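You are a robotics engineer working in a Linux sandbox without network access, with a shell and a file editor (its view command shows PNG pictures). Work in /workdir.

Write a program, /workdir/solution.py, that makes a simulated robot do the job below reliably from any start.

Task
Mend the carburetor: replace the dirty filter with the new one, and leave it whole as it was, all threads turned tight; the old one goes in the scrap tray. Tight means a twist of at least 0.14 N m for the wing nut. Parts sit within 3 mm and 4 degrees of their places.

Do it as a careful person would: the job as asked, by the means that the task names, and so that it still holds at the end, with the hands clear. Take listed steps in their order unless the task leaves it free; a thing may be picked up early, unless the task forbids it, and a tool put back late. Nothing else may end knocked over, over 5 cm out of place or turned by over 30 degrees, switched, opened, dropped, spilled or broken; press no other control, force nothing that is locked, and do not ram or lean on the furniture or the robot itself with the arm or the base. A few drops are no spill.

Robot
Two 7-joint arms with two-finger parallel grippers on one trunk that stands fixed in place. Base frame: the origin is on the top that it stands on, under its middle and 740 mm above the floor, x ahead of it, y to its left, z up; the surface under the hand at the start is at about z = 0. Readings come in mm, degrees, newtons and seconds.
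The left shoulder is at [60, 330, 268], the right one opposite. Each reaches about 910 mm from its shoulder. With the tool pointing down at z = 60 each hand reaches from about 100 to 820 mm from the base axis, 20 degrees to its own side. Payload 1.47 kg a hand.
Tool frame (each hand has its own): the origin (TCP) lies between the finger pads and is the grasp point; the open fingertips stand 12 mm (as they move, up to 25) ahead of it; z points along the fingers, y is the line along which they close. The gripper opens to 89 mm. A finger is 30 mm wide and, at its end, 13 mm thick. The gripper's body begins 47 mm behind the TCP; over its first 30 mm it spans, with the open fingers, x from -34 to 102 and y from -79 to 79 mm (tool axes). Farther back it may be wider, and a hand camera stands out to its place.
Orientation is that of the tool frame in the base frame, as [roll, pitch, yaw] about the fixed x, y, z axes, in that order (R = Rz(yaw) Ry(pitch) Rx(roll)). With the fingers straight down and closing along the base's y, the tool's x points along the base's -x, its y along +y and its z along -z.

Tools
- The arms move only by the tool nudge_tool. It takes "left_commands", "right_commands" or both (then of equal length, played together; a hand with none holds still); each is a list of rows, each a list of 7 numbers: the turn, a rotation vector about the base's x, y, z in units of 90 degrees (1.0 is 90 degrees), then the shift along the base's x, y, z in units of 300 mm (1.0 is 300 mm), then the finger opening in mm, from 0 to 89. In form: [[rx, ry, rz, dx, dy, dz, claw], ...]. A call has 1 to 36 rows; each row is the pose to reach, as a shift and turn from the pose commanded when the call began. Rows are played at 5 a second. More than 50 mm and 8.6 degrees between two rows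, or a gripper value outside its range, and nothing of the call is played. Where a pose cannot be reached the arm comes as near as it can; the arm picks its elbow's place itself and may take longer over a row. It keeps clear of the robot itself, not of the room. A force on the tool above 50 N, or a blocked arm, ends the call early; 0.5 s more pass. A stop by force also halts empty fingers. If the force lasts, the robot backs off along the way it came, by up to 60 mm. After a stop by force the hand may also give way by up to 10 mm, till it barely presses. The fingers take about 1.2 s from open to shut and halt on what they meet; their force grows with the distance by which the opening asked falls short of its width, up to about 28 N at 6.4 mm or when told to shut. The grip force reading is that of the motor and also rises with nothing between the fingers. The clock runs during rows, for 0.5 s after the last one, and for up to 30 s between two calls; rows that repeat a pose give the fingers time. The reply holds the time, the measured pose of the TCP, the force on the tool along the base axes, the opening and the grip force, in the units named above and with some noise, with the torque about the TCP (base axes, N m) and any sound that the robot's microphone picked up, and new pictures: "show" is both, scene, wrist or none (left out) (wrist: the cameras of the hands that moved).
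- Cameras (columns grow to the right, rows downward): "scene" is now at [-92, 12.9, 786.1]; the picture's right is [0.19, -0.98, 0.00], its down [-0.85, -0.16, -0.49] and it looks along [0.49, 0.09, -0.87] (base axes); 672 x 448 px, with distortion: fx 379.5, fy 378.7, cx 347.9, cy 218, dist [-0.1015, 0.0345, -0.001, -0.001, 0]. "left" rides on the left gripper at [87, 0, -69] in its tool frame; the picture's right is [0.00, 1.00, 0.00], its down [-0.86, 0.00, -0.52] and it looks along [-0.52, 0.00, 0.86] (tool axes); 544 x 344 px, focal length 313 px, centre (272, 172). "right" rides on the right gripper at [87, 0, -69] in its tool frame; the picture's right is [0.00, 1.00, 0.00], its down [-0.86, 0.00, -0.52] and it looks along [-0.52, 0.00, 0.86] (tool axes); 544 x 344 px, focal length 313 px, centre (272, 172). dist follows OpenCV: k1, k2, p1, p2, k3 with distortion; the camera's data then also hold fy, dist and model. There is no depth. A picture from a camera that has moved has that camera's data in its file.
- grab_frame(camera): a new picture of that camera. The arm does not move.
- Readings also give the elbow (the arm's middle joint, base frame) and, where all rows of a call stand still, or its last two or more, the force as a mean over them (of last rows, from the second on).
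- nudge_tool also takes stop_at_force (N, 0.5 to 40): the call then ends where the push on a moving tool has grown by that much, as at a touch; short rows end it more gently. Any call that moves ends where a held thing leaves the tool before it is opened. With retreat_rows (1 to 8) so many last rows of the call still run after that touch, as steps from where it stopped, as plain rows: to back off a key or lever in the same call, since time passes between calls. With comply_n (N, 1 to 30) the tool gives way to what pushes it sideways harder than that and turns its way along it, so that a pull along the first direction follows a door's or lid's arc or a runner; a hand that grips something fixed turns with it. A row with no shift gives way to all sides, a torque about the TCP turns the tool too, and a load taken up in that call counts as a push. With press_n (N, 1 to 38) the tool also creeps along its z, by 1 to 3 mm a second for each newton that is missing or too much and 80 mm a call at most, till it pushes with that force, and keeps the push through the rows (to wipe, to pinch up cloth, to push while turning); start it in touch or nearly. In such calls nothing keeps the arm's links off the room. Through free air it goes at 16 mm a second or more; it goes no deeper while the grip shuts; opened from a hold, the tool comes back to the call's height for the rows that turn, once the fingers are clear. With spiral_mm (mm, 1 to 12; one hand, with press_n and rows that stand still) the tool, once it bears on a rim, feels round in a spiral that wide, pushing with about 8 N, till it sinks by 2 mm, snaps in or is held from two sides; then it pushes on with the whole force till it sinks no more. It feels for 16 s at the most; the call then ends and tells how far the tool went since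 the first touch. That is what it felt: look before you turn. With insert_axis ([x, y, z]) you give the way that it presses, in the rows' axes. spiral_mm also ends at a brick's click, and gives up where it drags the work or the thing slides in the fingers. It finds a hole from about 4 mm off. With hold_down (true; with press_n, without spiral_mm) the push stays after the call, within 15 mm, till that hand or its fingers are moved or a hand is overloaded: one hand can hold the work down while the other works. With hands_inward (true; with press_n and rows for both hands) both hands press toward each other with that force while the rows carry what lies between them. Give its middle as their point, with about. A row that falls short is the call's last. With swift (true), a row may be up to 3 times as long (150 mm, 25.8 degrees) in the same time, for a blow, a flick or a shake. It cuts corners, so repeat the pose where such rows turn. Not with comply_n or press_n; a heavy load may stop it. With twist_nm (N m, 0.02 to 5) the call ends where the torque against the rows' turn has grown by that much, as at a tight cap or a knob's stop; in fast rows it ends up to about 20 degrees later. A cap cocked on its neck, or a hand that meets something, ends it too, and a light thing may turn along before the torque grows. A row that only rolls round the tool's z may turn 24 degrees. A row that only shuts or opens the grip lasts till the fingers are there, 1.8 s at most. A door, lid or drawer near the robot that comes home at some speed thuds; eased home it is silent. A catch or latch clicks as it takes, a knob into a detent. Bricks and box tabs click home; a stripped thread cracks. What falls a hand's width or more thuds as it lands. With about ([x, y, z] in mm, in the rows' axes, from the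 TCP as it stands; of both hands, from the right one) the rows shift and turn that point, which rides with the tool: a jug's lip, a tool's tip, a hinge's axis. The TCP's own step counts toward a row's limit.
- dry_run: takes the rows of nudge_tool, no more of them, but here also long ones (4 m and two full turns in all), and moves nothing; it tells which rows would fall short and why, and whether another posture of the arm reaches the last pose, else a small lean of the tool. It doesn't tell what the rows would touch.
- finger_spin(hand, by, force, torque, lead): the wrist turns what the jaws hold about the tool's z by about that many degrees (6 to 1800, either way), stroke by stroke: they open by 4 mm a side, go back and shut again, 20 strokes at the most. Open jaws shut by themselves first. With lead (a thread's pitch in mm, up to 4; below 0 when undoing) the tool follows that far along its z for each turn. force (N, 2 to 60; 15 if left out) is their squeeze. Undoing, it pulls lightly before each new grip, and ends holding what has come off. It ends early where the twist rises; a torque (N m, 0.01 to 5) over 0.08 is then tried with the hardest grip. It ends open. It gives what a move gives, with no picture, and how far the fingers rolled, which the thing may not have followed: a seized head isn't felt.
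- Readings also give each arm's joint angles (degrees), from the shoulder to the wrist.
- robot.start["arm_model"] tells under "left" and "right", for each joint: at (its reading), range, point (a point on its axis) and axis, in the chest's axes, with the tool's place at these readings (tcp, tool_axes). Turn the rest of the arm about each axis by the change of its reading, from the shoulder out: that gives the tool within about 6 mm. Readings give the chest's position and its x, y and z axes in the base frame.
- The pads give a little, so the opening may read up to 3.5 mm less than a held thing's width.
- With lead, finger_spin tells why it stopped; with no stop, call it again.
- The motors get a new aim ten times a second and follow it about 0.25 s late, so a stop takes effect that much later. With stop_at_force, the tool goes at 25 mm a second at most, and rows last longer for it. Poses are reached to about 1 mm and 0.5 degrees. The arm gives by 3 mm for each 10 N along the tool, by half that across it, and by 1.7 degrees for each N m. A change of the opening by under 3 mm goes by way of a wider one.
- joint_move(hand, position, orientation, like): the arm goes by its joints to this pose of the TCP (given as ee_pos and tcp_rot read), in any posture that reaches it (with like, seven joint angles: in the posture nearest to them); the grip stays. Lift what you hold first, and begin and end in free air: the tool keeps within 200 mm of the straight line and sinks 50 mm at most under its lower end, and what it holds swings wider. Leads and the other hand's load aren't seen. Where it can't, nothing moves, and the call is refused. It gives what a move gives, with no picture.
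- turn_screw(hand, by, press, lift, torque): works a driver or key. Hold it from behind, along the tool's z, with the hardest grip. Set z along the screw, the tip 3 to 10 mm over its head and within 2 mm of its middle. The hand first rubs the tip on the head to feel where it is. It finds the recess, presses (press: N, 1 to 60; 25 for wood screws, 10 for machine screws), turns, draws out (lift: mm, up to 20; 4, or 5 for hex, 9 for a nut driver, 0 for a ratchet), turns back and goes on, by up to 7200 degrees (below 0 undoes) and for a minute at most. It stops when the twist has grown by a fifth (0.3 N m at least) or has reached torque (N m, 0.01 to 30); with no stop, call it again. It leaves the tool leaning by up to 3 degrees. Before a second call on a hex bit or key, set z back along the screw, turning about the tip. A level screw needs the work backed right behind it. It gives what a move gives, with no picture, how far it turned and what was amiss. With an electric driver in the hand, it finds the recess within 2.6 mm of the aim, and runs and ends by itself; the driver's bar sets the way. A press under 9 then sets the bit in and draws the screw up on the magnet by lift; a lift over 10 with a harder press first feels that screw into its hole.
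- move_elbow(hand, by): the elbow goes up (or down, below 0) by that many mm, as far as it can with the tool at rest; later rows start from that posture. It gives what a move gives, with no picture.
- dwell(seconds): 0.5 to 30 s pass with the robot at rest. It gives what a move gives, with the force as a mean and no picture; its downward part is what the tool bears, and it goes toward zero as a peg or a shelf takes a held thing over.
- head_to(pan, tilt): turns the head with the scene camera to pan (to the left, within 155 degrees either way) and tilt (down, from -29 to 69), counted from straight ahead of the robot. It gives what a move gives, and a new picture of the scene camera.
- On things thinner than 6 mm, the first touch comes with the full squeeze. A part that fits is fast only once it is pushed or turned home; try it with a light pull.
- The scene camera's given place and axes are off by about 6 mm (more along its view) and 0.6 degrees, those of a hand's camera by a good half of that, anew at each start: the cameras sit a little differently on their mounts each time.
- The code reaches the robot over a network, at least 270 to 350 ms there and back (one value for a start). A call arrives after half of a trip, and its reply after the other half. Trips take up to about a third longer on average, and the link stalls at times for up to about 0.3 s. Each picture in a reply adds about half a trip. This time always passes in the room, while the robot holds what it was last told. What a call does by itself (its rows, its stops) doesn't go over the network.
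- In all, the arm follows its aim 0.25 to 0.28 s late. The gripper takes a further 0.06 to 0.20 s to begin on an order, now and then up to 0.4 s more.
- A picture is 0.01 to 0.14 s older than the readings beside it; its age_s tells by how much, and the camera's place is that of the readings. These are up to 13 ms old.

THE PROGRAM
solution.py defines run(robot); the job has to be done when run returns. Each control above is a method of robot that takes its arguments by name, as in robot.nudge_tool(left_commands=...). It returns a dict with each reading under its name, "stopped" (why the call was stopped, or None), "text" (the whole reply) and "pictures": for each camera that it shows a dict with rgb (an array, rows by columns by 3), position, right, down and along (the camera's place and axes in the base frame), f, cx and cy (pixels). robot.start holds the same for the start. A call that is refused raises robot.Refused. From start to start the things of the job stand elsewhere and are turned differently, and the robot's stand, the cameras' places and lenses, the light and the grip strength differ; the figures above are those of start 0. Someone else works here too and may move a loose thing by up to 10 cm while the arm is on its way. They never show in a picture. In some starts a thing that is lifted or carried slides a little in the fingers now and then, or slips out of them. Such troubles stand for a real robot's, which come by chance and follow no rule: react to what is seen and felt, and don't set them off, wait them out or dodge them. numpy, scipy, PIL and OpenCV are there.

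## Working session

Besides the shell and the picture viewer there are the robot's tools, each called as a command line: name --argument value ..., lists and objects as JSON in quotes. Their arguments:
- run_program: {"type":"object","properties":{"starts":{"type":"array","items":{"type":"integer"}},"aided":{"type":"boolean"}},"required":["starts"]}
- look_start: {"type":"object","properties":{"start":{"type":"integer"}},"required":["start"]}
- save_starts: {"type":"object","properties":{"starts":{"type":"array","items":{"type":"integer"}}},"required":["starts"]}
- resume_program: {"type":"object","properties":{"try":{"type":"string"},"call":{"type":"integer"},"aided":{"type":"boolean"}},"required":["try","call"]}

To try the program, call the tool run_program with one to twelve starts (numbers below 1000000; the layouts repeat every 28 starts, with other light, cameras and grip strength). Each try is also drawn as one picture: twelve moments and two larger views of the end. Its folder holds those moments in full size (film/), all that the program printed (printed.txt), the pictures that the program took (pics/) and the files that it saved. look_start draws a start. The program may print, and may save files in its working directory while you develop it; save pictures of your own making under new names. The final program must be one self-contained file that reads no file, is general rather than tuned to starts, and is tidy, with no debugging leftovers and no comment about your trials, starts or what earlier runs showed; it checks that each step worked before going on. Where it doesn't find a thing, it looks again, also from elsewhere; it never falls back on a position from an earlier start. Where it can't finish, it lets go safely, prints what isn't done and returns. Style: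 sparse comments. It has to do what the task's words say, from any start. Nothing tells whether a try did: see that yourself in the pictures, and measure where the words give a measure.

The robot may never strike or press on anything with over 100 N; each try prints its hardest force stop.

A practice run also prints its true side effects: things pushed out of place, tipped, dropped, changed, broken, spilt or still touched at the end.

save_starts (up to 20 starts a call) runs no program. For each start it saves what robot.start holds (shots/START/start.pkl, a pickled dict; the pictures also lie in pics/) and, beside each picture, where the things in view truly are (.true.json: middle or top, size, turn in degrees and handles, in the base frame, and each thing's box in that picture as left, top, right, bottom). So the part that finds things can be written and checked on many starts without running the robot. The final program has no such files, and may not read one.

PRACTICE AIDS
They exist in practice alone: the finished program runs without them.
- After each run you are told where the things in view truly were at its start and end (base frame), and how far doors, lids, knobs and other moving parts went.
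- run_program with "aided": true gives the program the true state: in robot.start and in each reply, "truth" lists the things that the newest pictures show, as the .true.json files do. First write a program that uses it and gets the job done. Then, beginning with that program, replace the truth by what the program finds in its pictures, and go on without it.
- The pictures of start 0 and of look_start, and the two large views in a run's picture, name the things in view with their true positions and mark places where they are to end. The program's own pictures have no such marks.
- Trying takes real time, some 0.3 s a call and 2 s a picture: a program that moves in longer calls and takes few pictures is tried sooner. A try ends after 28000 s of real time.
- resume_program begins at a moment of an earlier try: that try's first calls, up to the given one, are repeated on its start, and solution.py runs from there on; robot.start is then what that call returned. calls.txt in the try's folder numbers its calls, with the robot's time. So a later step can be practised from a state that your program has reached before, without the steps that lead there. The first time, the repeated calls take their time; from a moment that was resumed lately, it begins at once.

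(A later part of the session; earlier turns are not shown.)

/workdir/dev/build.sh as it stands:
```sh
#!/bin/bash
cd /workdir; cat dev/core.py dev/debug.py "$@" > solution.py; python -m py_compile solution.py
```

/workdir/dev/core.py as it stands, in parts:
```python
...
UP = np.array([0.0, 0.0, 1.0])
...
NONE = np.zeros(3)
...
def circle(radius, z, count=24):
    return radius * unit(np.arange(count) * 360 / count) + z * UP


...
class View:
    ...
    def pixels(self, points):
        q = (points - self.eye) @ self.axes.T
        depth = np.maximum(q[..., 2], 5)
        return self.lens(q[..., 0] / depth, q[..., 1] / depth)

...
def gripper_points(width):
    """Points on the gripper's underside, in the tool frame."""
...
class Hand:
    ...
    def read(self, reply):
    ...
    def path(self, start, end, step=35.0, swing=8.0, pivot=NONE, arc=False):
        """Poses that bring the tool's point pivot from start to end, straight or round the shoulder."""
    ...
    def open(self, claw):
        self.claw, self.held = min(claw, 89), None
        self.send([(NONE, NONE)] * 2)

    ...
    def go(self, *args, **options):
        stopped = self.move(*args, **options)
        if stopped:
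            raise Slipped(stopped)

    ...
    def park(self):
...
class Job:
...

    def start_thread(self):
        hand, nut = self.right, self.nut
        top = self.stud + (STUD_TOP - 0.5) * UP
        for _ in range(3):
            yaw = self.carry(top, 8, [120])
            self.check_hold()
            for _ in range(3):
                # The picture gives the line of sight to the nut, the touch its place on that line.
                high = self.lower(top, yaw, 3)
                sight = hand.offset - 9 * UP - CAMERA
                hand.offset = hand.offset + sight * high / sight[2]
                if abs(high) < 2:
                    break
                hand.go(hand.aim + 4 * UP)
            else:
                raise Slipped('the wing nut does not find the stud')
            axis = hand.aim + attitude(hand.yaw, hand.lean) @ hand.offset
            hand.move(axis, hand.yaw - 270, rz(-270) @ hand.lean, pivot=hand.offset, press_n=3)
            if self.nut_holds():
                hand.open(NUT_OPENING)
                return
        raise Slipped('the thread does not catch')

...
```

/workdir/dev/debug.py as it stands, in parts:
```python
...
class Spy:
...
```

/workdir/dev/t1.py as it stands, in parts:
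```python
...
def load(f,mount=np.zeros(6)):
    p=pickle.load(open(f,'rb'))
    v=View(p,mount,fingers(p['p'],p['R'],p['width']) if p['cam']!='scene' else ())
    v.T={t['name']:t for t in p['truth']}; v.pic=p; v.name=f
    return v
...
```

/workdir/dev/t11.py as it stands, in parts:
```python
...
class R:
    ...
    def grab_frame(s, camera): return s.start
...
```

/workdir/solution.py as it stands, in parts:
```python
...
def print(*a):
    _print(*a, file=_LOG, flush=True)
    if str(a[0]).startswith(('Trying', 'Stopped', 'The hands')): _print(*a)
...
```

```bash
cd /workdir; grep -n -B6 -A6 'ELBOW\|leant' runs/032_start83/log.txt | cut -c1-220; grep -n -B6 -A22 'Trying' runs/032_start83/log.txt | cut -c1-220
```

```text
178-     >> stopped in row 8 (left hand): the force on the tool changed by as much as was asked; the commanded pose now lies on the row's line, as far along as the tool got
179-lower -0.7 dirty filter [277.8 359.9   3.5] yaw -106 tilt 0.3 e0.97 c0.99 s0.28 TRUE [278.0, 359.0, 29.0] yaw -18.0 tilt 0 err [-0.1  0.9 -0.5]
180-  . l nudge 2  [337.6, 322.4, 46.0] a59 l0 w 43.9 F [-0.1 -0.   0.2] Mz 0.01 j3 -50 j7 -98 el 38 t 276.0
181-  . l nudge 4  [338.0, 322.7, 90.4] a59 l0 w 43.9 F [-0.6  0.3  0.7] Mz 0.01 j3 -44 j7 -97 el -9 t 277.6
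182-  . l nudge 6  [338.2, 320.9, 259.5] a59 l0 w 80.0 F [ 1.3  0.8 -0.2] Mz 0.02 j3 -29 j7 -97 el -62 t 280.4
183-  . l nudge 17  [336.4, 360.5, 260.6] a180 l0 w 80.0 F [0.2 0.8 0.1] Mz -0.01 j3 -10 j7 1 el -93 t 284.6
184:  !! ELBOW [-93.1, 358.4, 524.4]
185-   pred 173 el -90 vs -93 dq [0 0 0 0 0 0 0]
186-  pic 21 left
187-  search dirty filter [276.9 358.9   0. ] t0 e0.99 c1.00 s1.00 sc0.39 | [277.  359.1   0. ] t0 e0.99 c1.00 s1.00 sc0.39 | [299.7 355.5   0. ] t0 e0.40 c0.68 s1.00 sc0.16 0.2s
188-settle True dirty filter [276.9 358.9   0. ] yaw -106 tilt 0.0 e0.95 c1.00 s1.00 TRUE [278.0, 359.0, 29.0] yaw -18.0 tilt 0 err [-1.1 -0.1 -4. ]
189-find  dirty filter [276.9 358.9   0. ] yaw -106 tilt 0.0 e0.95 c1.00 s1.00 TRUE [278.0, 359.0, 29.0] yaw -18.0 tilt 0 err [-1.1 -0.1 -4. ]
190-  . l nudge 3  [336.6, 360.3, 321.5] a180 l0 w 80.0 F [ 0.3  0.  -0.3] Mz 0.0 j3 -9 j7 0 el -87 t 287.0
205-  . r nudge 2  [458.3, -204.4, 45.6] a-105 l0 w 21.8 F [-0.2 -0.2  0.3] Mz 0.02 j3 -18 j7 -62 el 154 t 305.3
206-  . r nudge 4  [458.3, -204.6, 62.0] a-105 l0 w 21.8 F [-0.1  1.2 -1. ] Mz 0.0 j3 -19 j7 -60 el 140 t 306.9
207-  . r nudge 7  [458.3, -203.8, 258.4] a-105 l0 w 21.8 F [ 0.   0.3 -1.2] Mz -0.01 j3 -17 j7 -54 el 60 t 309.4
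208-  . r nudge 10  [416.1, -22.4, 260.3] a-104 l0 w 10.7 F [-2.4  3.4  0. ] Mz 0.0 j3 -3 j7 -35 el 98 t 311.7
209-     >> heard: thud
210-     >> stopped in row 8 (right hand): the held thing left the tool; the commanded pose is now the measured one
211:Trying again: the new filter slipped out.
212-  . r nudge 2  [419.1, -27.1, 259.6] a-105 l0 w 47.7 F [ 0.1  0.2 -0.2] Mz -0.02 j3 -4 j7 -35 el 96 t 313.7
213-recover  new filter [348.9  -4.8 214.9] yaw 1 tilt 0.3 e1.00 c1.00 s0.60 TRUE [390.0, -121.0, 25.0] yaw -175.0 tilt 0 err [-41.  116.1 214.9]
214-  . r nudge 11  [413.7, -9.2, 259.1] a-181 l0 w 79.5 F [ 1.3 -0.1 -0.2] Mz 0.02 j3 -1 j7 43 el 102 t 317.0
215-   pred 0 el 100 vs 102 dq [ 2  0 -1  0  0  0  0]
216-  pic 24 right
217-  search new filter [ 391.4 -120.1    0. ] t0 e1.00 c1.00 s1.00 sc0.42 | [ 391.4 -120.1    0. ] t0 e1.00 c1.00 s1.00 sc0.42 | [ 391.4 -120.1    0. ] t0 e1.00 c1.00 s1.00 sc0.42 0.2s
218-  . r nudge 5  [455.4, -123.5, 259.5] a-181 l0 w 79.5 F [ 0.5 -0.4 -0.1] Mz 0.0 j3 -8 j7 29 el 82 t 319.7
219-  pic 25 right
220-  search new filter [ 390.7 -120.5    0. ] t0 e1.00 c1.00 s1.00 sc0.40 | [ 390.7 -120.5    0. ] t0 e1.00 c1.00 s1.00 sc0.40 | [ 390.7 -120.5    0. ] t0 e1.00 c1.00 s1.00 sc0.40 0.2s
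221-settle True new filter [ 390.7 -120.5    0. ] yaw 1 tilt 0.0 e1.00 c1.00 s1.00 TRUE [390.0, -121.0, 25.0] yaw -175.0 tilt 0 err [0.7 0.5 0. ]
222-find  new filter [ 390.7 -120.5    0. ] yaw 1 tilt 0.0 e1.00 c1.00 s1.00 TRUE [390.0, -121.0, 25.0] yaw -175.0 tilt 0 err [0.7 0.5 0. ]
223-  . r nudge 4  [391.7, -191.2, 259.5] a-180 l1 w 51.4 F [0.3 0.6 0.2] Mz 0.0 j3 -12 j7 27 el 15 t 322.7
224-  . r nudge 6  [391.5, -191.9, 101.2] a-180 l0 w 51.4 F [0.2 0.3 0.1] Mz 0.02 j3 -12 j7 25 el 71 t 324.7
225-   pred 0 el 71 vs 71 dq [-1  0  1  0  0 -1 -1]
226-  pic 26 right
227-track 1.4 new filter [ 389.3 -120.5    0. ] yaw 1 tilt 0.0 e1.00 c1.00 s0.55 TRUE [390.0, -121.0, 25.0] yaw -175.0 tilt 0 err [-0.7  0.5  0. ]
228-  . r nudge 2  [391.0, -191.5, 86.6] a-180 l0 w 51.4 F [ 0.2 -0.9 -1.1] Mz 0.03 j3 -12 j7 25 el 80 t 326.5
229-  . r nudge 10 {'stop_at_force': 6} [391.2, -191.3, 46.1] a-180 l0 w 51.4 F [-0.1  0.9  0.4] Mz 0.01 j3 -12 j7 23 el 113 t 329.3
230-  . r nudge 2  [391.2, -191.3, 46.3] a-180 l0 w 21.4 F [ 0.  -0.1  0.5] Mz 0.05 j3 -12 j7 22 el 113 t 331.4
231-  . r nudge 4  [390.8, -190.7, 60.7] a-180 l0 w 21.4 F [ 0.3 -0.5 -1.6] Mz 0.02 j3 -12 j7 24 el 98 t 333.0
232-  . r nudge 7  [391.3, -191.1, 258.7] a-180 l0 w 21.4 F [-0.7 -0.6 -1.1] Mz 0.05 j3 -11 j7 27 el 14 t 335.5
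233-  . r nudge 8  [300.6, 8.7, 258.9] a-181 l1 w 21.2 F [-0.2  0.  -1. ] Mz -0.02 j3 8 j7 54 el 51 t 337.9
```

View /workdir/runs/032_start83/film.png

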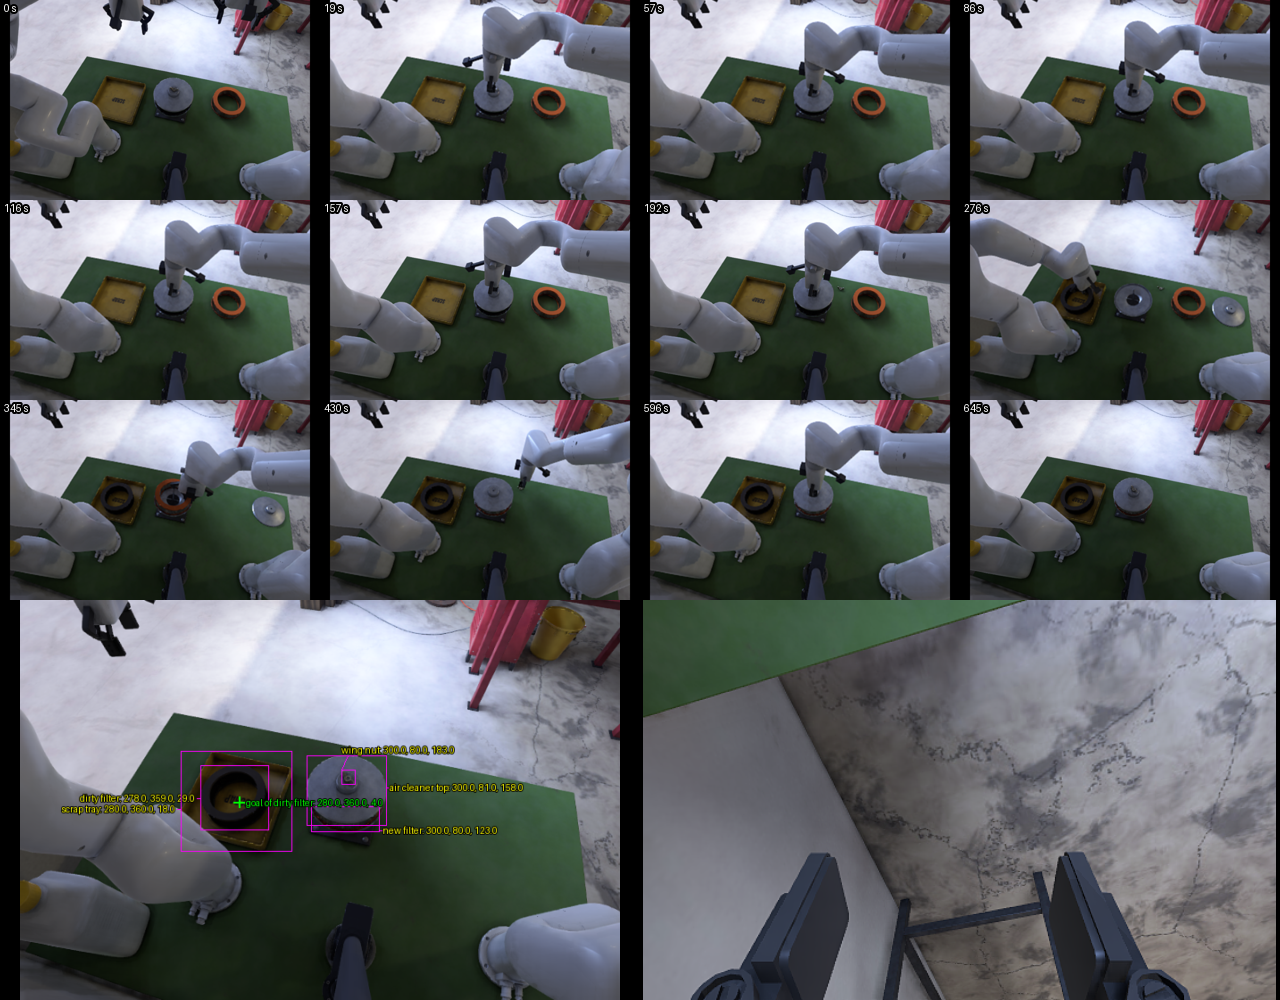

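```bash
cd /workdir; python - <<'E'
import ast,re,collections
src=open('dev/core.py').read(); t=ast.parse(src)
words=collections.Counter(re.findall(r'[A-Za-z_]\w*',src))
for n in ast.walk(t):
    if isinstance(n,(ast.FunctionDef,ast.ClassDef)) and words[n.name]<2: print('unused def',n.name)
    if isinstance(n,ast.Name) and isinstance(n.ctx,ast.Store) and words[n.id]<2: print('unused name',n.id,n.lineno)
    if isinstance(n,ast.Attribute) and isinstance(n.ctx,ast.Store) and words[n.attr]<2: print('unused attr',n.attr,n.lineno)
    if isinstance(n,ast.FunctionDef):
        used={m.id for m in ast.walk(n) if isinstance(m,ast.Name) and isinstance(m.ctx,ast.Load)}
        for a in n.args.args:
            if a.arg not in used and a.arg!='self': print('unused arg',n.name,a.arg)
        for m in ast.walk(n):
            if isinstance(m,ast.Name) and isinstance(m.ctx,ast.Store) and m.id not in used and m.id!='_': print('unused local',n.name,m.id)
E
grep -n 'truth\|open(.*\.\(pkl\|txt\|json\)\|pickle\|calm' dev/core.py; grep -n '#' dev/core.py | grep -v '# ----'; cp dev/core.py dev/core_v3.py; cp dev/core.py solution.py; md5sum solution.py
```

```text
unused def run
unused local start_thread nut
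18:# Heights of the carburetor's seats and of the tray's floor above the bench.
20:PITCH, TIGHT = 1.25, 0.33       # mm a turn, N m
22:# The ways the nut comes to rest: tilt, roll about its bore, and the height of its underside's middle.
102:# An edge sample is a point, a tangent, the normals of the two faces, and 1 if it also shows as a crease.
143:        self.rings = rings      # its bulk, as inner radius, outer radius and top
691:        if part is not self.nut:        # too small for the head's camera
1012:        # A stand-in pose: setting it down level tips the nut back by that angle.
1047:        if not all(hand.touch(start + 8 * UP, 3.5, 1) for _ in range(3)):       # coming free also gives a jolt
1055:            slack = 17 if stroke == 0 else 0        # a tight hub slips until the wings meet the pads
1071:                # The picture gives the line of sight to the nut, the touch its place on that line.
a9de34ab76d8531c6fb2e46068e00cd6  solution.py
```

```bash
cd /workdir; python - <<'E'
s=open('dev/core.py').read()
old="""    def start_thread(self):
        hand, nut = self.right, self.nut
"""
assert s.count(old)==1
s=s.replace(old,"""    def start_thread(self):
        hand = self.right
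""")
open('dev/core.py','w').write(s)
E
cp dev/core.py solution.py; python -m py_compile solution.py; md5sum solution.py
```

```text
62523ae0dcbfe8db9456794de632a534  solution.py
```

run_program --starts '[100,101,102,103,104,105,106,107,108,109,110,111]'

```text
start 100: the program ran to its end; ended at 502 s after 255 calls; force stops 0; side effects: none; picture: runs/033_start100/film.png
truly, at the start (base frame, mm): new filter middle [368.0, -196.0, 25.0], turned -109.0 degrees; air cleaner top middle [300.0, 30.0, 159.0], turned 90.0 degrees; wing nut middle [300.0, 30.0, 184.0], turned 90.0 degrees; dirty filter middle [300.0, 30.0, 123.0], turned 90.0 degrees; air scrap top [280.0, 310.0, 4.0], turned 90.0 degrees
truly, at the end (base frame, mm): new filter middle [300.0, 30.0, 123.0], turned -111.0 degrees; air cleaner top middle [301.0, 30.0, 159.0], turned 91.0 degrees; wing nut middle [384.0, -86.0, 10.0], turned -74.0 degrees; dirty filter middle [280.0, 309.0, 29.0], turned -2.0 degrees; air scrap top [280.0, 310.0, 4.0], turned 90.0 degrees
Trying again: missed the wing nut.
Trying again: the fingers met something above the wing nut.
Trying again: the fingers met something above the wing nut.
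Trying again: the fingers met something above the wing nut.
Trying again: the fingers met something above the wing nut.
Trying again: the fingers met something above the wing nut.
Trying again: the fingers met something above the wing nut.
Trying again: the fingers met something above the wing nut.
Stopped: the wing nut will not tighten on its seat. Not done: tighten the wing nut.

start 101: the program ran to its end; ended at 600 s after 275 calls; force stops 0; side effects: none; picture: runs/033_start101/film.png
truly, at the start (base frame, mm): new filter middle [354.0, -144.0, 25.0], turned 41.0 degrees; air cleaner top middle [300.0, 30.0, 159.0], turned 90.0 degrees; wing nut middle [300.0, 30.0, 184.0], turned 90.0 degrees; dirty filter middle [300.0, 30.0, 123.0], turned 90.0 degrees; air scrap top [280.0, 310.0, 4.0], turned 90.0 degrees; scrap tray middle [280.0, 310.0, 18.0], turned 90.0 degrees
truly, at the end (base frame, mm): new filter middle [300.0, 30.0, 123.0], turned 41.0 degrees; air cleaner top middle [300.0, 30.0, 158.0], turned 89.0 degrees; wing nut middle [300.0, 30.0, 183.0], turned -147.0 degrees; dirty filter middle [280.0, 308.0, 29.0], turned -2.0 degrees; air scrap top [280.0, 310.0, 4.0], turned 90.0 degrees

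start 102: the program ran to its end; ended at 616 s after 281 calls; force stops 0; side effects: none; picture: runs/033_start102/film.png
truly, at the start (base frame, mm): new filter middle [325.0, -187.0, 25.0], turned 55.0 degrees; air cleaner top middle [300.0, 80.0, 159.0], turned 90.0 degrees; wing nut middle [300.0, 80.0, 184.0], turned 90.0 degrees; dirty filter middle [300.0, 80.0, 123.0], turned 90.0 degrees; air scrap top [280.0, 360.0, 4.0], turned 90.0 degrees; scrap tray middle [280.0, 360.0, 18.0], turned 90.0 degrees
truly, at the end (base frame, mm): new filter middle [300.0, 80.0, 123.0], turned 54.0 degrees; air cleaner top middle [301.0, 80.0, 158.0], turned 90.0 degrees; wing nut middle [300.0, 80.0, 183.0], turned -129.0 degrees; dirty filter middle [279.0, 358.0, 29.0], turned 68.0 degrees; air scrap top [280.0, 360.0, 4.0], turned 90.0 degrees; scrap tray middle [280.0, 360.0, 18.0], turned 90.0 degrees

start 103: the program ran to its end; ended at 605 s after 280 calls; force stops 0; side effects: none; picture: runs/033_start103/film.png
truly, at the start (base frame, mm): new filter middle [334.0, -272.0, 25.0], turned -30.0 degrees; air cleaner top middle [300.0, 30.0, 159.0], turned 90.0 degrees; wing nut middle [300.0, 30.0, 184.0], turned 90.0 degrees; dirty filter middle [300.0, 30.0, 123.0], turned 90.0 degrees; air scrap top [280.0, 310.0, 4.0], turned 90.0 degrees; scrap tray middle [280.0, 310.0, 18.0], turned 90.0 degrees
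truly, at the end (base frame, mm): new filter middle [301.0, 30.0, 123.0], turned -29.0 degrees; air cleaner top middle [301.0, 30.0, 158.0], turned 89.0 degrees; wing nut middle [300.0, 30.0, 183.0], turned 50.0 degrees; dirty filter middle [280.0, 311.0, 29.0], turned -173.0 degrees; air scrap top [280.0, 310.0, 4.0], turned 90.0 degrees
Trying again: the new filter is no longer there.

start 104: the program ran to its end; ended at 602 s after 280 calls; force stops 0; side effects: none; picture: runs/033_start104/film.png
truly, at the start (base frame, mm): new filter middle [209.0, -193.0, 25.0], turned -90.0 degrees; air cleaner top middle [300.0, 30.0, 159.0], turned 90.0 degrees; wing nut middle [300.0, 30.0, 184.0], turned 90.0 degrees; dirty filter middle [300.0, 30.0, 123.0], turned 90.0 degrees; air scrap top [280.0, 310.0, 4.0], turned 90.0 degrees; scrap tray middle [280.0, 310.0, 18.0], turned 90.0 degrees
truly, at the end (base frame, mm): new filter middle [301.0, 29.0, 123.0], turned -91.0 degrees; air cleaner top middle [301.0, 30.0, 158.0], turned 89.0 degrees; wing nut middle [300.0, 30.0, 183.0], turned -133.0 degrees; dirty filter middle [278.0, 310.0, 29.0], turned -2.0 degrees; air scrap top [280.0, 310.0, 4.0], turned 90.0 degrees

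start 105: the program ran to its end; ended at 708 s after 313 calls; force stops 0; side effects: none; picture: runs/033_start105/film.png
truly, at the start (base frame, mm): new filter middle [296.0, -294.0, 25.0], turned -161.0 degrees; air cleaner top middle [300.0, 30.0, 159.0], turned 90.0 degrees; wing nut middle [300.0, 30.0, 184.0], turned 90.0 degrees; dirty filter middle [300.0, 30.0, 123.0], turned 90.0 degrees; air scrap top [280.0, 310.0, 4.0], turned 90.0 degrees; scrap tray middle [280.0, 310.0, 18.0], turned 90.0 degrees
truly, at the end (base frame, mm): new filter middle [300.0, 31.0, 123.0], turned -161.0 degrees; air cleaner top middle [300.0, 29.0, 158.0], turned 88.0 degrees; wing nut middle [300.0, 30.0, 183.0], turned -135.0 degrees; dirty filter middle [280.0, 306.0, 29.0], turned -1.0 degrees; air scrap top [280.0, 310.0, 4.0], turned 90.0 degrees
Trying again: the wing nut slipped out.

start 106: the program ran to its end; ended at 626 s after 279 calls; force stops 0; side effects: none; picture: runs/033_start106/film.png
truly, at the start (base frame, mm): new filter middle [167.0, -151.0, 25.0], turned 141.0 degrees; air cleaner top middle [300.0, 130.0, 159.0], turned 90.0 degrees; wing nut middle [300.0, 130.0, 184.0], turned 90.0 degrees; dirty filter middle [300.0, 130.0, 123.0], turned 90.0 degrees; scrap tray middle [280.0, 410.0, 18.0], turned 90.0 degrees
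truly, at the end (base frame, mm): new filter middle [301.0, 130.0, 123.0], turned 140.0 degrees; air cleaner top middle [300.0, 131.0, 158.0], turned 90.0 degrees; wing nut middle [300.0, 130.0, 183.0], turned -123.0 degrees; dirty filter middle [279.0, 409.0, 29.0], turned 98.0 degrees; air scrap top [280.0, 410.0, 4.0], turned 90.0 degrees; scrap tray middle [280.0, 410.0, 18.0], turned 90.0 degrees

start 107: the program ran to its end; ended at 612 s after 276 calls; force stops 0; side effects: none; picture: runs/033_start107/film.png
truly, at the start (base frame, mm): new filter middle [326.0, -239.0, 25.0], turned -39.0 degrees; air cleaner top middle [300.0, 30.0, 159.0], turned 90.0 degrees; wing nut middle [300.0, 30.0, 184.0], turned 90.0 degrees; dirty filter middle [300.0, 30.0, 123.0], turned 90.0 degrees; air scrap top [280.0, 310.0, 4.0], turned 90.0 degrees
truly, at the end (base frame, mm): new filter middle [301.0, 31.0, 123.0], turned -42.0 degrees; air cleaner top middle [300.0, 30.0, 158.0], turned 89.0 degrees; wing nut middle [300.0, 30.0, 183.0], turned -133.0 degrees; dirty filter middle [279.0, 309.0, 29.0], turned -76.0 degrees; air scrap top [280.0, 310.0, 4.0], turned 90.0 degrees

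start 108: the program ran to its end; ended at 615 s after 273 calls; force stops 0; side effects: none; picture: runs/033_start108/film.png
truly, at the start (base frame, mm): new filter middle [310.0, -204.0, 25.0], turned 29.0 degrees; air cleaner top middle [300.0, 30.0, 159.0], turned 90.0 degrees; wing nut middle [300.0, 30.0, 184.0], turned 90.0 degrees; dirty filter middle [300.0, 30.0, 123.0], turned 90.0 degrees; air scrap top [280.0, 310.0, 4.0], turned 90.0 degrees; scrap tray middle [280.0, 310.0, 18.0], turned 90.0 degrees
truly, at the end (base frame, mm): new filter middle [300.0, 31.0, 123.0], turned 30.0 degrees; air cleaner top middle [300.0, 31.0, 158.0], turned 89.0 degrees; wing nut middle [300.0, 30.0, 183.0], turned -122.0 degrees; dirty filter middle [277.0, 308.0, 29.0], turned -2.0 degrees; air scrap top [280.0, 310.0, 4.0], turned 90.0 degrees

start 109: the program ran to its end; ended at 620 s after 273 calls; force stops 0; side effects: none; picture: runs/033_start109/film.png
truly, at the start (base frame, mm): new filter middle [370.0, -287.0, 25.0], turned -95.0 degrees; air cleaner top middle [300.0, 30.0, 159.0], turned 90.0 degrees; wing nut middle [300.0, 30.0, 184.0], turned 90.0 degrees; dirty filter middle [300.0, 30.0, 123.0], turned 90.0 degrees; air scrap top [280.0, 310.0, 4.0], turned 90.0 degrees; scrap tray middle [280.0, 310.0, 18.0], turned 90.0 degrees
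truly, at the end (base frame, mm): new filter middle [300.0, 30.0, 123.0], turned -96.0 degrees; air cleaner top middle [301.0, 31.0, 158.0], turned 89.0 degrees; wing nut middle [300.0, 30.0, 183.0], turned -130.0 degrees; dirty filter middle [278.0, 309.0, 29.0], turned -2.0 degrees; air scrap top [280.0, 310.0, 4.0], turned 90.0 degrees

start 110: the program ran to its end; ended at 626 s after 284 calls; force stops 0; side effects: none; picture: runs/033_start110/film.png
truly, at the start (base frame, mm): new filter middle [133.0, -163.0, 25.0], turned -102.0 degrees; air cleaner top middle [300.0, 30.0, 159.0], turned 90.0 degrees; wing nut middle [300.0, 30.0, 184.0], turned 90.0 degrees; dirty filter middle [300.0, 30.0, 123.0], turned 90.0 degrees; air scrap top [280.0, 310.0, 4.0], turned 90.0 degrees
truly, at the end (base frame, mm): new filter middle [300.0, 32.0, 123.0], turned -112.0 degrees; air cleaner top middle [300.0, 30.0, 158.0], turned 90.0 degrees; wing nut middle [300.0, 30.0, 183.0], turned -130.0 degrees; dirty filter middle [279.0, 309.0, 29.0], turned -1.0 degrees; air scrap top [280.0, 310.0, 4.0], turned 90.0 degrees
Trying again: the lid slipped out.

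start 111: the program ran to its end; ended at 614 s after 282 calls; force stops 0; side effects: none; picture: runs/033_start111/film.png
truly, at the start (base frame, mm): new filter middle [392.0, -186.0, 25.0], turned -178.0 degrees; air cleaner top middle [300.0, 80.0, 159.0], turned 90.0 degrees; wing nut middle [300.0, 80.0, 184.0], turned 90.0 degrees; dirty filter middle [300.0, 80.0, 123.0], turned 90.0 degrees; air scrap top [280.0, 360.0, 4.0], turned 90.0 degrees
truly, at the end (base frame, mm): new filter middle [300.0, 80.0, 123.0], turned -180.0 degrees; air cleaner top middle [300.0, 81.0, 158.0], turned 86.0 degrees; wing nut middle [300.0, 80.0, 183.0], turned -129.0 degrees; dirty filter middle [278.0, 358.0, 29.0], turned 64.0 degrees; air scrap top [280.0, 360.0, 4.0], turned 90.0 degrees; scrap tray middle [280.0, 360.0, 18.0], turned 90.0 degrees
```

```bash
cd /workdir; ls runs/033_start100 runs/033_start100/pics | head -80; tail -75 runs/033_start100/calls.txt | cut -c1-260
```

```text
runs/033_start100:
calls.txt
film
film.png
pics
printed.txt
solution.py

runs/033_start100/pics:
000_left.json
000_left.png
000_right.json
000_right.png
000_scene.json
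000_scene.png
004_scene.json
004_scene.png
007_right.json
007_right.png
011_right.json
011_right.png
013_right.json
013_right.png
017_right.json
017_right.png
093_scene.json
093_scene.png
096_right.json
096_right.png
106_right.json
106_right.png
108_right.json
108_right.png
110_right.json
110_right.png
116_scene.json
116_scene.png
119_right.json
119_right.png
128_right.json
128_right.png
133_left.json
133_left.png
137_left.json
137_left.png
140_left.json
140_left.png
142_left.json
142_left.png
145_left.json
145_left.png
148_left.json
148_left.png
156_left.json
156_left.png
157_left.json
157_left.png
166_left.json
166_left.png
171_right.json
171_right.png
174_right.json
174_right.png
182_right.json
182_right.png
184_right.json
184_right.png
191_right.json
191_right.png
194_right.json
194_right.png
197_right.json
197_right.png
205_right.json
205_right.png
207_right.json
207_right.png
213_right.json
213_right.png
215_right.json
181 376.7 s nudge_tool
182 378.9 s nudge_tool
183 379.2 s grab_frame
184 380.8 s nudge_tool
185 383.6 s nudge_tool
186 385.4 s nudge_tool
187 387.4 s nudge_tool
188 389.9 s nudge_tool
189 391.6 s nudge_tool
190 391.9 s grab_frame
191 394.9 s nudge_tool
192 395.2 s grab_frame
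193 401.8 s nudge_tool
194 404.0 s nudge_tool
195 404.3 s grab_frame
196 405.9 s nudge_tool
197 407.3 s nudge_tool
198 408.9 s nudge_tool
199 411.1 s nudge_tool
200 412.7 s nudge_tool
201 413.1 s grab_frame
202 415.7 s nudge_tool
203 417.9 s nudge_tool
204 418.2 s grab_frame
205 419.9 s nudge_tool
206 421.1 s nudge_tool
207 423.0 s nudge_tool
208 425.2 s nudge_tool
209 426.8 s nudge_tool
210 427.1 s grab_frame
211 429.9 s nudge_tool
212 432.1 s nudge_tool
213 432.4 s grab_frame
214 434.0 s nudge_tool
215 435.4 s nudge_tool
216 437.0 s nudge_tool
217 439.2 s nudge_tool
218 440.8 s nudge_tool
219 441.2 s grab_frame
220 443.9 s nudge_tool
221 446.1 s nudge_tool
222 446.4 s grab_frame
223 448.0 s nudge_tool
224 449.2 s nudge_tool
225 450.9 s nudge_tool
226 453.1 s nudge_tool
227 454.6 s nudge_tool
228 454.9 s grab_frame
229 457.6 s nudge_tool
230 459.8 s nudge_tool
231 460.1 s grab_frame
232 461.7 s nudge_tool
233 463.1 s nudge_tool
234 464.9 s nudge_tool
235 467.1 s nudge_tool
236 468.7 s nudge_tool
237 469.0 s grab_frame
238 471.9 s nudge_tool
239 474.1 s nudge_tool
240 474.4 s grab_frame
241 476.0 s nudge_tool
242 477.4 s nudge_tool
243 479.0 s nudge_tool
244 481.2 s nudge_tool
245 482.9 s nudge_tool
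246 483.2 s grab_frame
247 486.0 s nudge_tool
248 488.2 s nudge_tool
249 488.5 s grab_frame
250 490.2 s nudge_tool
251 491.4 s nudge_tool
252 493.0 s nudge_tool
253 495.2 s nudge_tool
254 496.6 s nudge_tool
255 501.6 s joint_move
```

View /workdir/runs/033_start100/film.png

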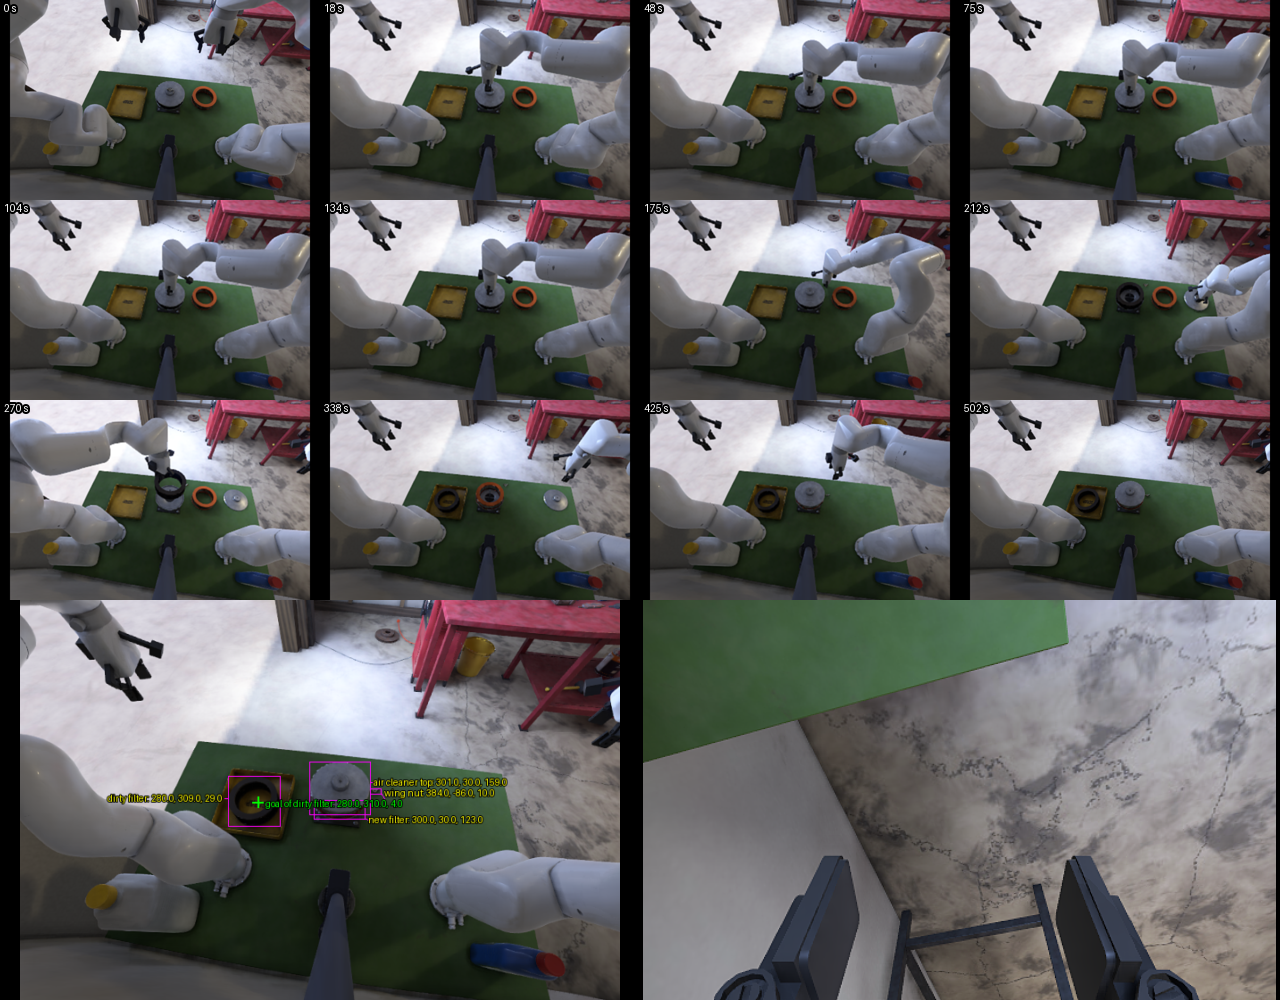

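```bash
cd /workdir; ls runs/033_start100/pics | tail -12; f=$(ls runs/033_start100/pics/*_right.json | tail -1); cat $f; bash dev/build.sh; ls runs/033_start100/film
```

```text
267_right.json
267_right.png
270_right.json
270_right.png
276_right.json
276_right.png
280_right.json
280_right.png
286_right.json
286_right.png
289_right.json
289_right.png
{"position": [406.2, -168.8, 150.9], "right": [-0.9651, -0.2616, 0.0001], "down": [-0.224, 0.8262, 0.5168], "along": [-0.1353, 0.4988, -0.8561], "f": 313.0, "cx": 272.0, "cy": 172.0, "age_s": 0.044}00_0s.png
01_18s.png
02_48s.png
03_75s.png
04_104s.png
05_134s.png
06_175s.png
07_212s.png
08_270s.png
09_338s.png
10_425s.png
11_502s.png
```

run_program --starts '[100]' --aided true

```text
start 100: the program ran to its end; ended at 590 s after 276 calls; force stops 0; side effects: none; picture: runs/034_start100/film.png
truly, at the start (base frame, mm): new filter middle [368.0, -196.0, 25.0], turned -109.0 degrees; air cleaner top middle [300.0, 30.0, 159.0], turned 90.0 degrees; wing nut middle [300.0, 30.0, 184.0], turned 90.0 degrees; dirty filter middle [300.0, 30.0, 123.0], turned 90.0 degrees; air scrap top [280.0, 310.0, 4.0], turned 90.0 degrees
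truly, at the end (base frame, mm): new filter middle [300.0, 29.0, 123.0], turned -111.0 degrees; air cleaner top middle [301.0, 30.0, 158.0], turned 89.0 degrees; wing nut middle [300.0, 30.0, 183.0], turned -134.0 degrees; dirty filter middle [280.0, 308.0, 29.0], turned -2.0 degrees; air scrap top [280.0, 310.0, 4.0], turned 90.0 degrees
```

View /workdir/runs/033_start100/pics/289_right.png

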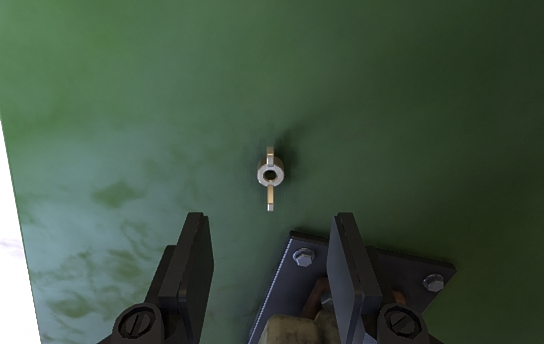

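```bash
cd /workdir; for f in runs/033_start100/pics/{096,106,2[1-9]?}_right.json; do echo $f $(cut -c1-140 $f); done; cat dev/x_stand.py | head -60; cat dev/cfg.py
```

```text
runs/033_start100/pics/096_right.json {"position": [470.4, 16.3, 327.8], "right": [0.9999, -0.0108, 0.005], "down": [-0.0118, -0.8506, 0.5257], "along": [-0.0014, -0.5257, -0.850
runs/033_start100/pics/106_right.json {"position": [469.7, 78.9, 327.6], "right": [1.0, -0.003, -0.0004], "down": [-0.0024, -0.8492, 0.5281], "along": [-0.0019, -0.5281, -0.8492]
runs/033_start100/pics/213_right.json {"position": [316.2, 94.2, 328.2], "right": [0.9669, -0.255, -0.0012], "down": [-0.218, -0.829, 0.515], "along": [-0.1324, -0.4978, -0.8572]
runs/033_start100/pics/215_right.json {"position": [507.0, 73.2, 328.9], "right": [0.967, -0.2547, -0.0012], "down": [-0.2178, -0.8291, 0.5151], "along": [-0.1321, -0.4978, -0.85
runs/033_start100/pics/219_right.json {"position": [471.6, 17.4, 151.8], "right": [0.9997, -0.0216, -0.0002], "down": [-0.0184, -0.8567, 0.5154], "along": [-0.0114, -0.5152, -0.8
runs/033_start100/pics/226_right.json {"position": [469.2, 79.0, 329.1], "right": [1.0, 0.0043, -0.0008], "down": [0.0041, -0.8575, 0.5145], "along": [0.0015, -0.5145, -0.8575],
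runs/033_start100/pics/228_right.json {"position": [382.5, 63.2, 329.2], "right": [1.0, 0.0044, -0.0006], "down": [0.004, -0.8577, 0.5142], "along": [0.0018, -0.5142, -0.8577], "
runs/033_start100/pics/232_right.json {"position": [406.4, -167.9, 151.3], "right": [-0.9605, -0.2781, -0.0009], "down": [-0.2385, 0.8218, 0.5174], "along": [-0.1431, 0.4972, -0.
runs/033_start100/pics/238_right.json {"position": [421.8, -228.4, 328.8], "right": [-0.9642, -0.2651, 0.0012], "down": [-0.2269, 0.8272, 0.5142], "along": [-0.1373, 0.4955, -0.8
runs/033_start100/pics/241_right.json {"position": [407.1, -168.5, 151.5], "right": [-0.9648, -0.2627, 0.0013], "down": [-0.2245, 0.8271, 0.5153], "along": [-0.1364, 0.4969, -0.8
runs/033_start100/pics/248_right.json {"position": [421.9, -227.4, 328.3], "right": [-0.9649, -0.2629, -0.0005], "down": [-0.2252, 0.8258, 0.5172], "along": [-0.1355, 0.4991, -0.
runs/033_start100/pics/251_right.json {"position": [407.8, -168.4, 151.1], "right": [-0.9581, -0.2864, 0.0008], "down": [-0.2448, 0.8202, 0.5169], "along": [-0.1488, 0.4951, -0.8
runs/033_start100/pics/257_right.json {"position": [421.9, -227.9, 329.4], "right": [-0.9644, -0.2643, 0.0007], "down": [-0.2262, 0.8266, 0.5154], "along": [-0.1368, 0.4969, -0.8
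runs/033_start100/pics/260_right.json {"position": [407.4, -167.9, 151.0], "right": [-0.9643, -0.2648, 0.0007], "down": [-0.2266, 0.8264, 0.5155], "along": [-0.1371, 0.4969, -0.8
runs/033_start100/pics/267_right.json {"position": [421.3, -228.9, 327.9], "right": [-0.9638, -0.2668, -0.0008], "down": [-0.2287, 0.8248, 0.517], "along": [-0.1373, 0.4984, -0.8
runs/033_start100/pics/270_right.json {"position": [408.3, -168.4, 150.6], "right": [-0.9582, -0.2862, -0.0001], "down": [-0.2452, 0.8206, 0.5162], "along": [-0.1476, 0.4946, -0.
runs/033_start100/pics/276_right.json {"position": [422.2, -227.6, 329.5], "right": [-0.9641, -0.2656, 0.001], "down": [-0.2274, 0.8272, 0.5139], "along": [-0.1373, 0.4953, -0.85
runs/033_start100/pics/280_right.json {"position": [407.2, -167.1, 152.1], "right": [-0.9606, -0.2781, 0.0003], "down": [-0.238, 0.8232, 0.5155], "along": [-0.1436, 0.4951, -0.85
runs/033_start100/pics/286_right.json {"position": [422.2, -228.5, 327.7], "right": [-0.9652, -0.2614, 0.0002], "down": [-0.2237, 0.8262, 0.517], "along": [-0.1352, 0.499, -0.856
runs/033_start100/pics/289_right.json {"position": [406.2, -168.8, 150.9], "right": [-0.9651, -0.2616, 0.0001], "down": [-0.224, 0.8262, 0.5168], "along": [-0.1353, 0.4988, -0.85

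def run(robot):
    r = Spy(robot); job = Job(r); nut = job.nut; h = job.right
    job.right.mount = np.array(MOUNT); job.stud = np.array(STUD)
    job.lid.pos = job.stud + LID_SEAT * UP; job.old.pos = np.array(OLD); job.new.pos = np.array(NEW); job.tray.pos = job.stud + [-20, 280, 0]
    job.nut.pos = np.array(NUT); job.bare(job.scene())
    rng = np.random.default_rng(SEED)
    try:
        for i in range(ROUNDS):
            job.bring(nut, job.hands, job.set_aside, job.is_aside)
            mode = MODES[i % len(MODES)]
            wing = heading(nut.turn[:, 0])
            if mode == 'lie':
                job.pick(nut, [h], [job.low_grip(nut.pos + 7 * unit(wing + s), wing + s + 180, -20, 36, 0) for s in (90, -90)]); lean = 60
            elif mode == 'wing':
                job.pick(nut, [h], nut.grips); lean = 62
            else:
                job.pick(nut, [h], nut.grips); lean = 0
            for _ in range(20):
                spot = np.array([rng.uniform(330, 450), rng.uniform(-330, -200), rng.uniform(34, 40) if mode == 'lie' else 28.5])
                if mode == 'near': spot = job.stud + rng.uniform(116, 135) * unit(rng.uniform(-140, -20)) + [0, 0, 32]; lean = -20
                opts = [(rng.uniform(0, 300), h, spot, attitude(yaw, lean * unit(yaw + 90)), 48) for yaw in h.mid_yaw(spot) + np.arange(-150, 151, 15)]
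                best = job.choose(opts, nut)
                if best: break
            h.travel(*best[2:4])
            h.open(60); h.go(h.aim - 60 * h.axes[:, 2]); h.rise(); h.look()
            print('#### DROPPED', mode, DBG['truth'].get('wing nut'))
        job.bring(nut, job.hands, job.set_aside, job.is_aside)
    except (Stuck, Slipped) as e: print('Stopped', e)

MOUNT = [1.16, 3.71, 2.1, 0.18, -0.16, -0.07]; STUD = [300.98, 30.25, 0.0]; OLD = [280., 310, 4]; NEW = [301., 30, 98]; NUT = [440., -270, 0]
SEED = 3; ROUNDS = 6; MODES = ['near', 'wing', 'near', 'lie', 'lie', 'wing']
```

```bash
cd /workdir; cat > dev/x_side.py <<'E'

def run(robot):
    r = Spy(robot); job = Job(r); h = job.right
    job.left.park()
    h.claw = 48
    r.head_to(pan=0, tilt=35)
    for k, yaw in enumerate((-45, -90, -135, -180, -270)):
        h.go(np.array([330., 0, 400]), yaw, NONE)
        p = r.grab_frame(camera='scene')['pictures']['scene']
        pickle.dump(dict(p=p, pos=h.pos, axes=h.axes, width=h.width), open(f'side{k}.pkl', 'wb'))
E
bash dev/build.sh dev/x_side.py
```

```text
(no output)
```

run_program --starts '[0]' --aided true

```text
start 0: the program ran to its end; ended at 19 s after 12 calls; force stops 0; side effects: none; picture: runs/035_start0/film.png
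truly, at the start (base frame, mm): new filter middle [353.0, -87.0, 25.0], turned -36.0 degrees; air cleaner top middle [300.0, 80.0, 159.0], turned 90.0 degrees; wing nut middle [300.0, 80.0, 184.0], turned 90.0 degrees; dirty filter middle [300.0, 80.0, 123.0], turned 90.0 degrees; air scrap top [280.0, 360.0, 4.0], turned 90.0 degrees
truly, at the end (base frame, mm): new filter middle [353.0, -87.0, 25.0], turned -36.0 degrees; air cleaner top middle [300.0, 80.0, 159.0], turned 90.0 degrees; wing nut middle [300.0, 80.0, 184.0], turned 90.0 degrees; dirty filter middle [300.0, 80.0, 123.0], turned 90.0 degrees; air scrap top [280.0, 360.0, 4.0], turned 90.0 degrees; scrap tray middle [280.0, 360.0, 18.0], turned 90.0 degrees
```

```bash
cd /workdir; cat > dev/t20.py <<'E'
import sys, pickle; sys.path.insert(0,'dev')
from core import *
tiles=[]
for k in range(5):
    d=pickle.load(open(f'runs/035_start0/side{k}.pkl','rb')); v=View(d['p'])
    S=4
    im=cv2.resize(d['p']['rgb'],None,fx=S,fy=S,interpolation=cv2.INTER_CUBIC)
    im=(255*(im/255.)**0.7).astype(np.uint8)
    pts=gripper_points(d['width'])@d['axes'].T+d['pos']
    x,y=v.pixels(pts)
    for a,b in zip(x,y): cv2.circle(im,(int((a+.5)*S),int((b+.5)*S)),2,(255,0,0),-1)
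    cx,cy=v.pixels(d['pos']+110*UP); cx,cy=int(cx*S),int(cy*S)
    t=np.zeros((700,640,3),np.uint8); c=im[max(cy-400,0):cy+300,max(cx-320,0):cx+320]; t[-c.shape[0]:,:c.shape[1]]=c; tiles.append(t)
    print(d['pos'],d['axes'][:,0])
cv2.imwrite('dev/v.png',np.vstack([np.hstack(tiles[0:2]),np.hstack(tiles[3:5])])[...,::-1])
E
python dev/t20.py
```

```text
[ 3.288e+02 -3.000e-01  4.004e+02] [-0.7058705   0.70833876 -0.00174533]
[330.3  -0.6 400.1] [ 0.00174533  0.99999695 -0.00174533]
[330.1  -0.  400.8] [ 0.7071057   0.7071057  -0.00174533]
[ 3.303e+02 -3.000e-01  4.002e+02] [ 0.99998782 -0.00349063 -0.00349065]
[3.301e+02 4.000e-01 4.006e+02] [ 0.00174532 -0.99999238 -0.00349065]
```

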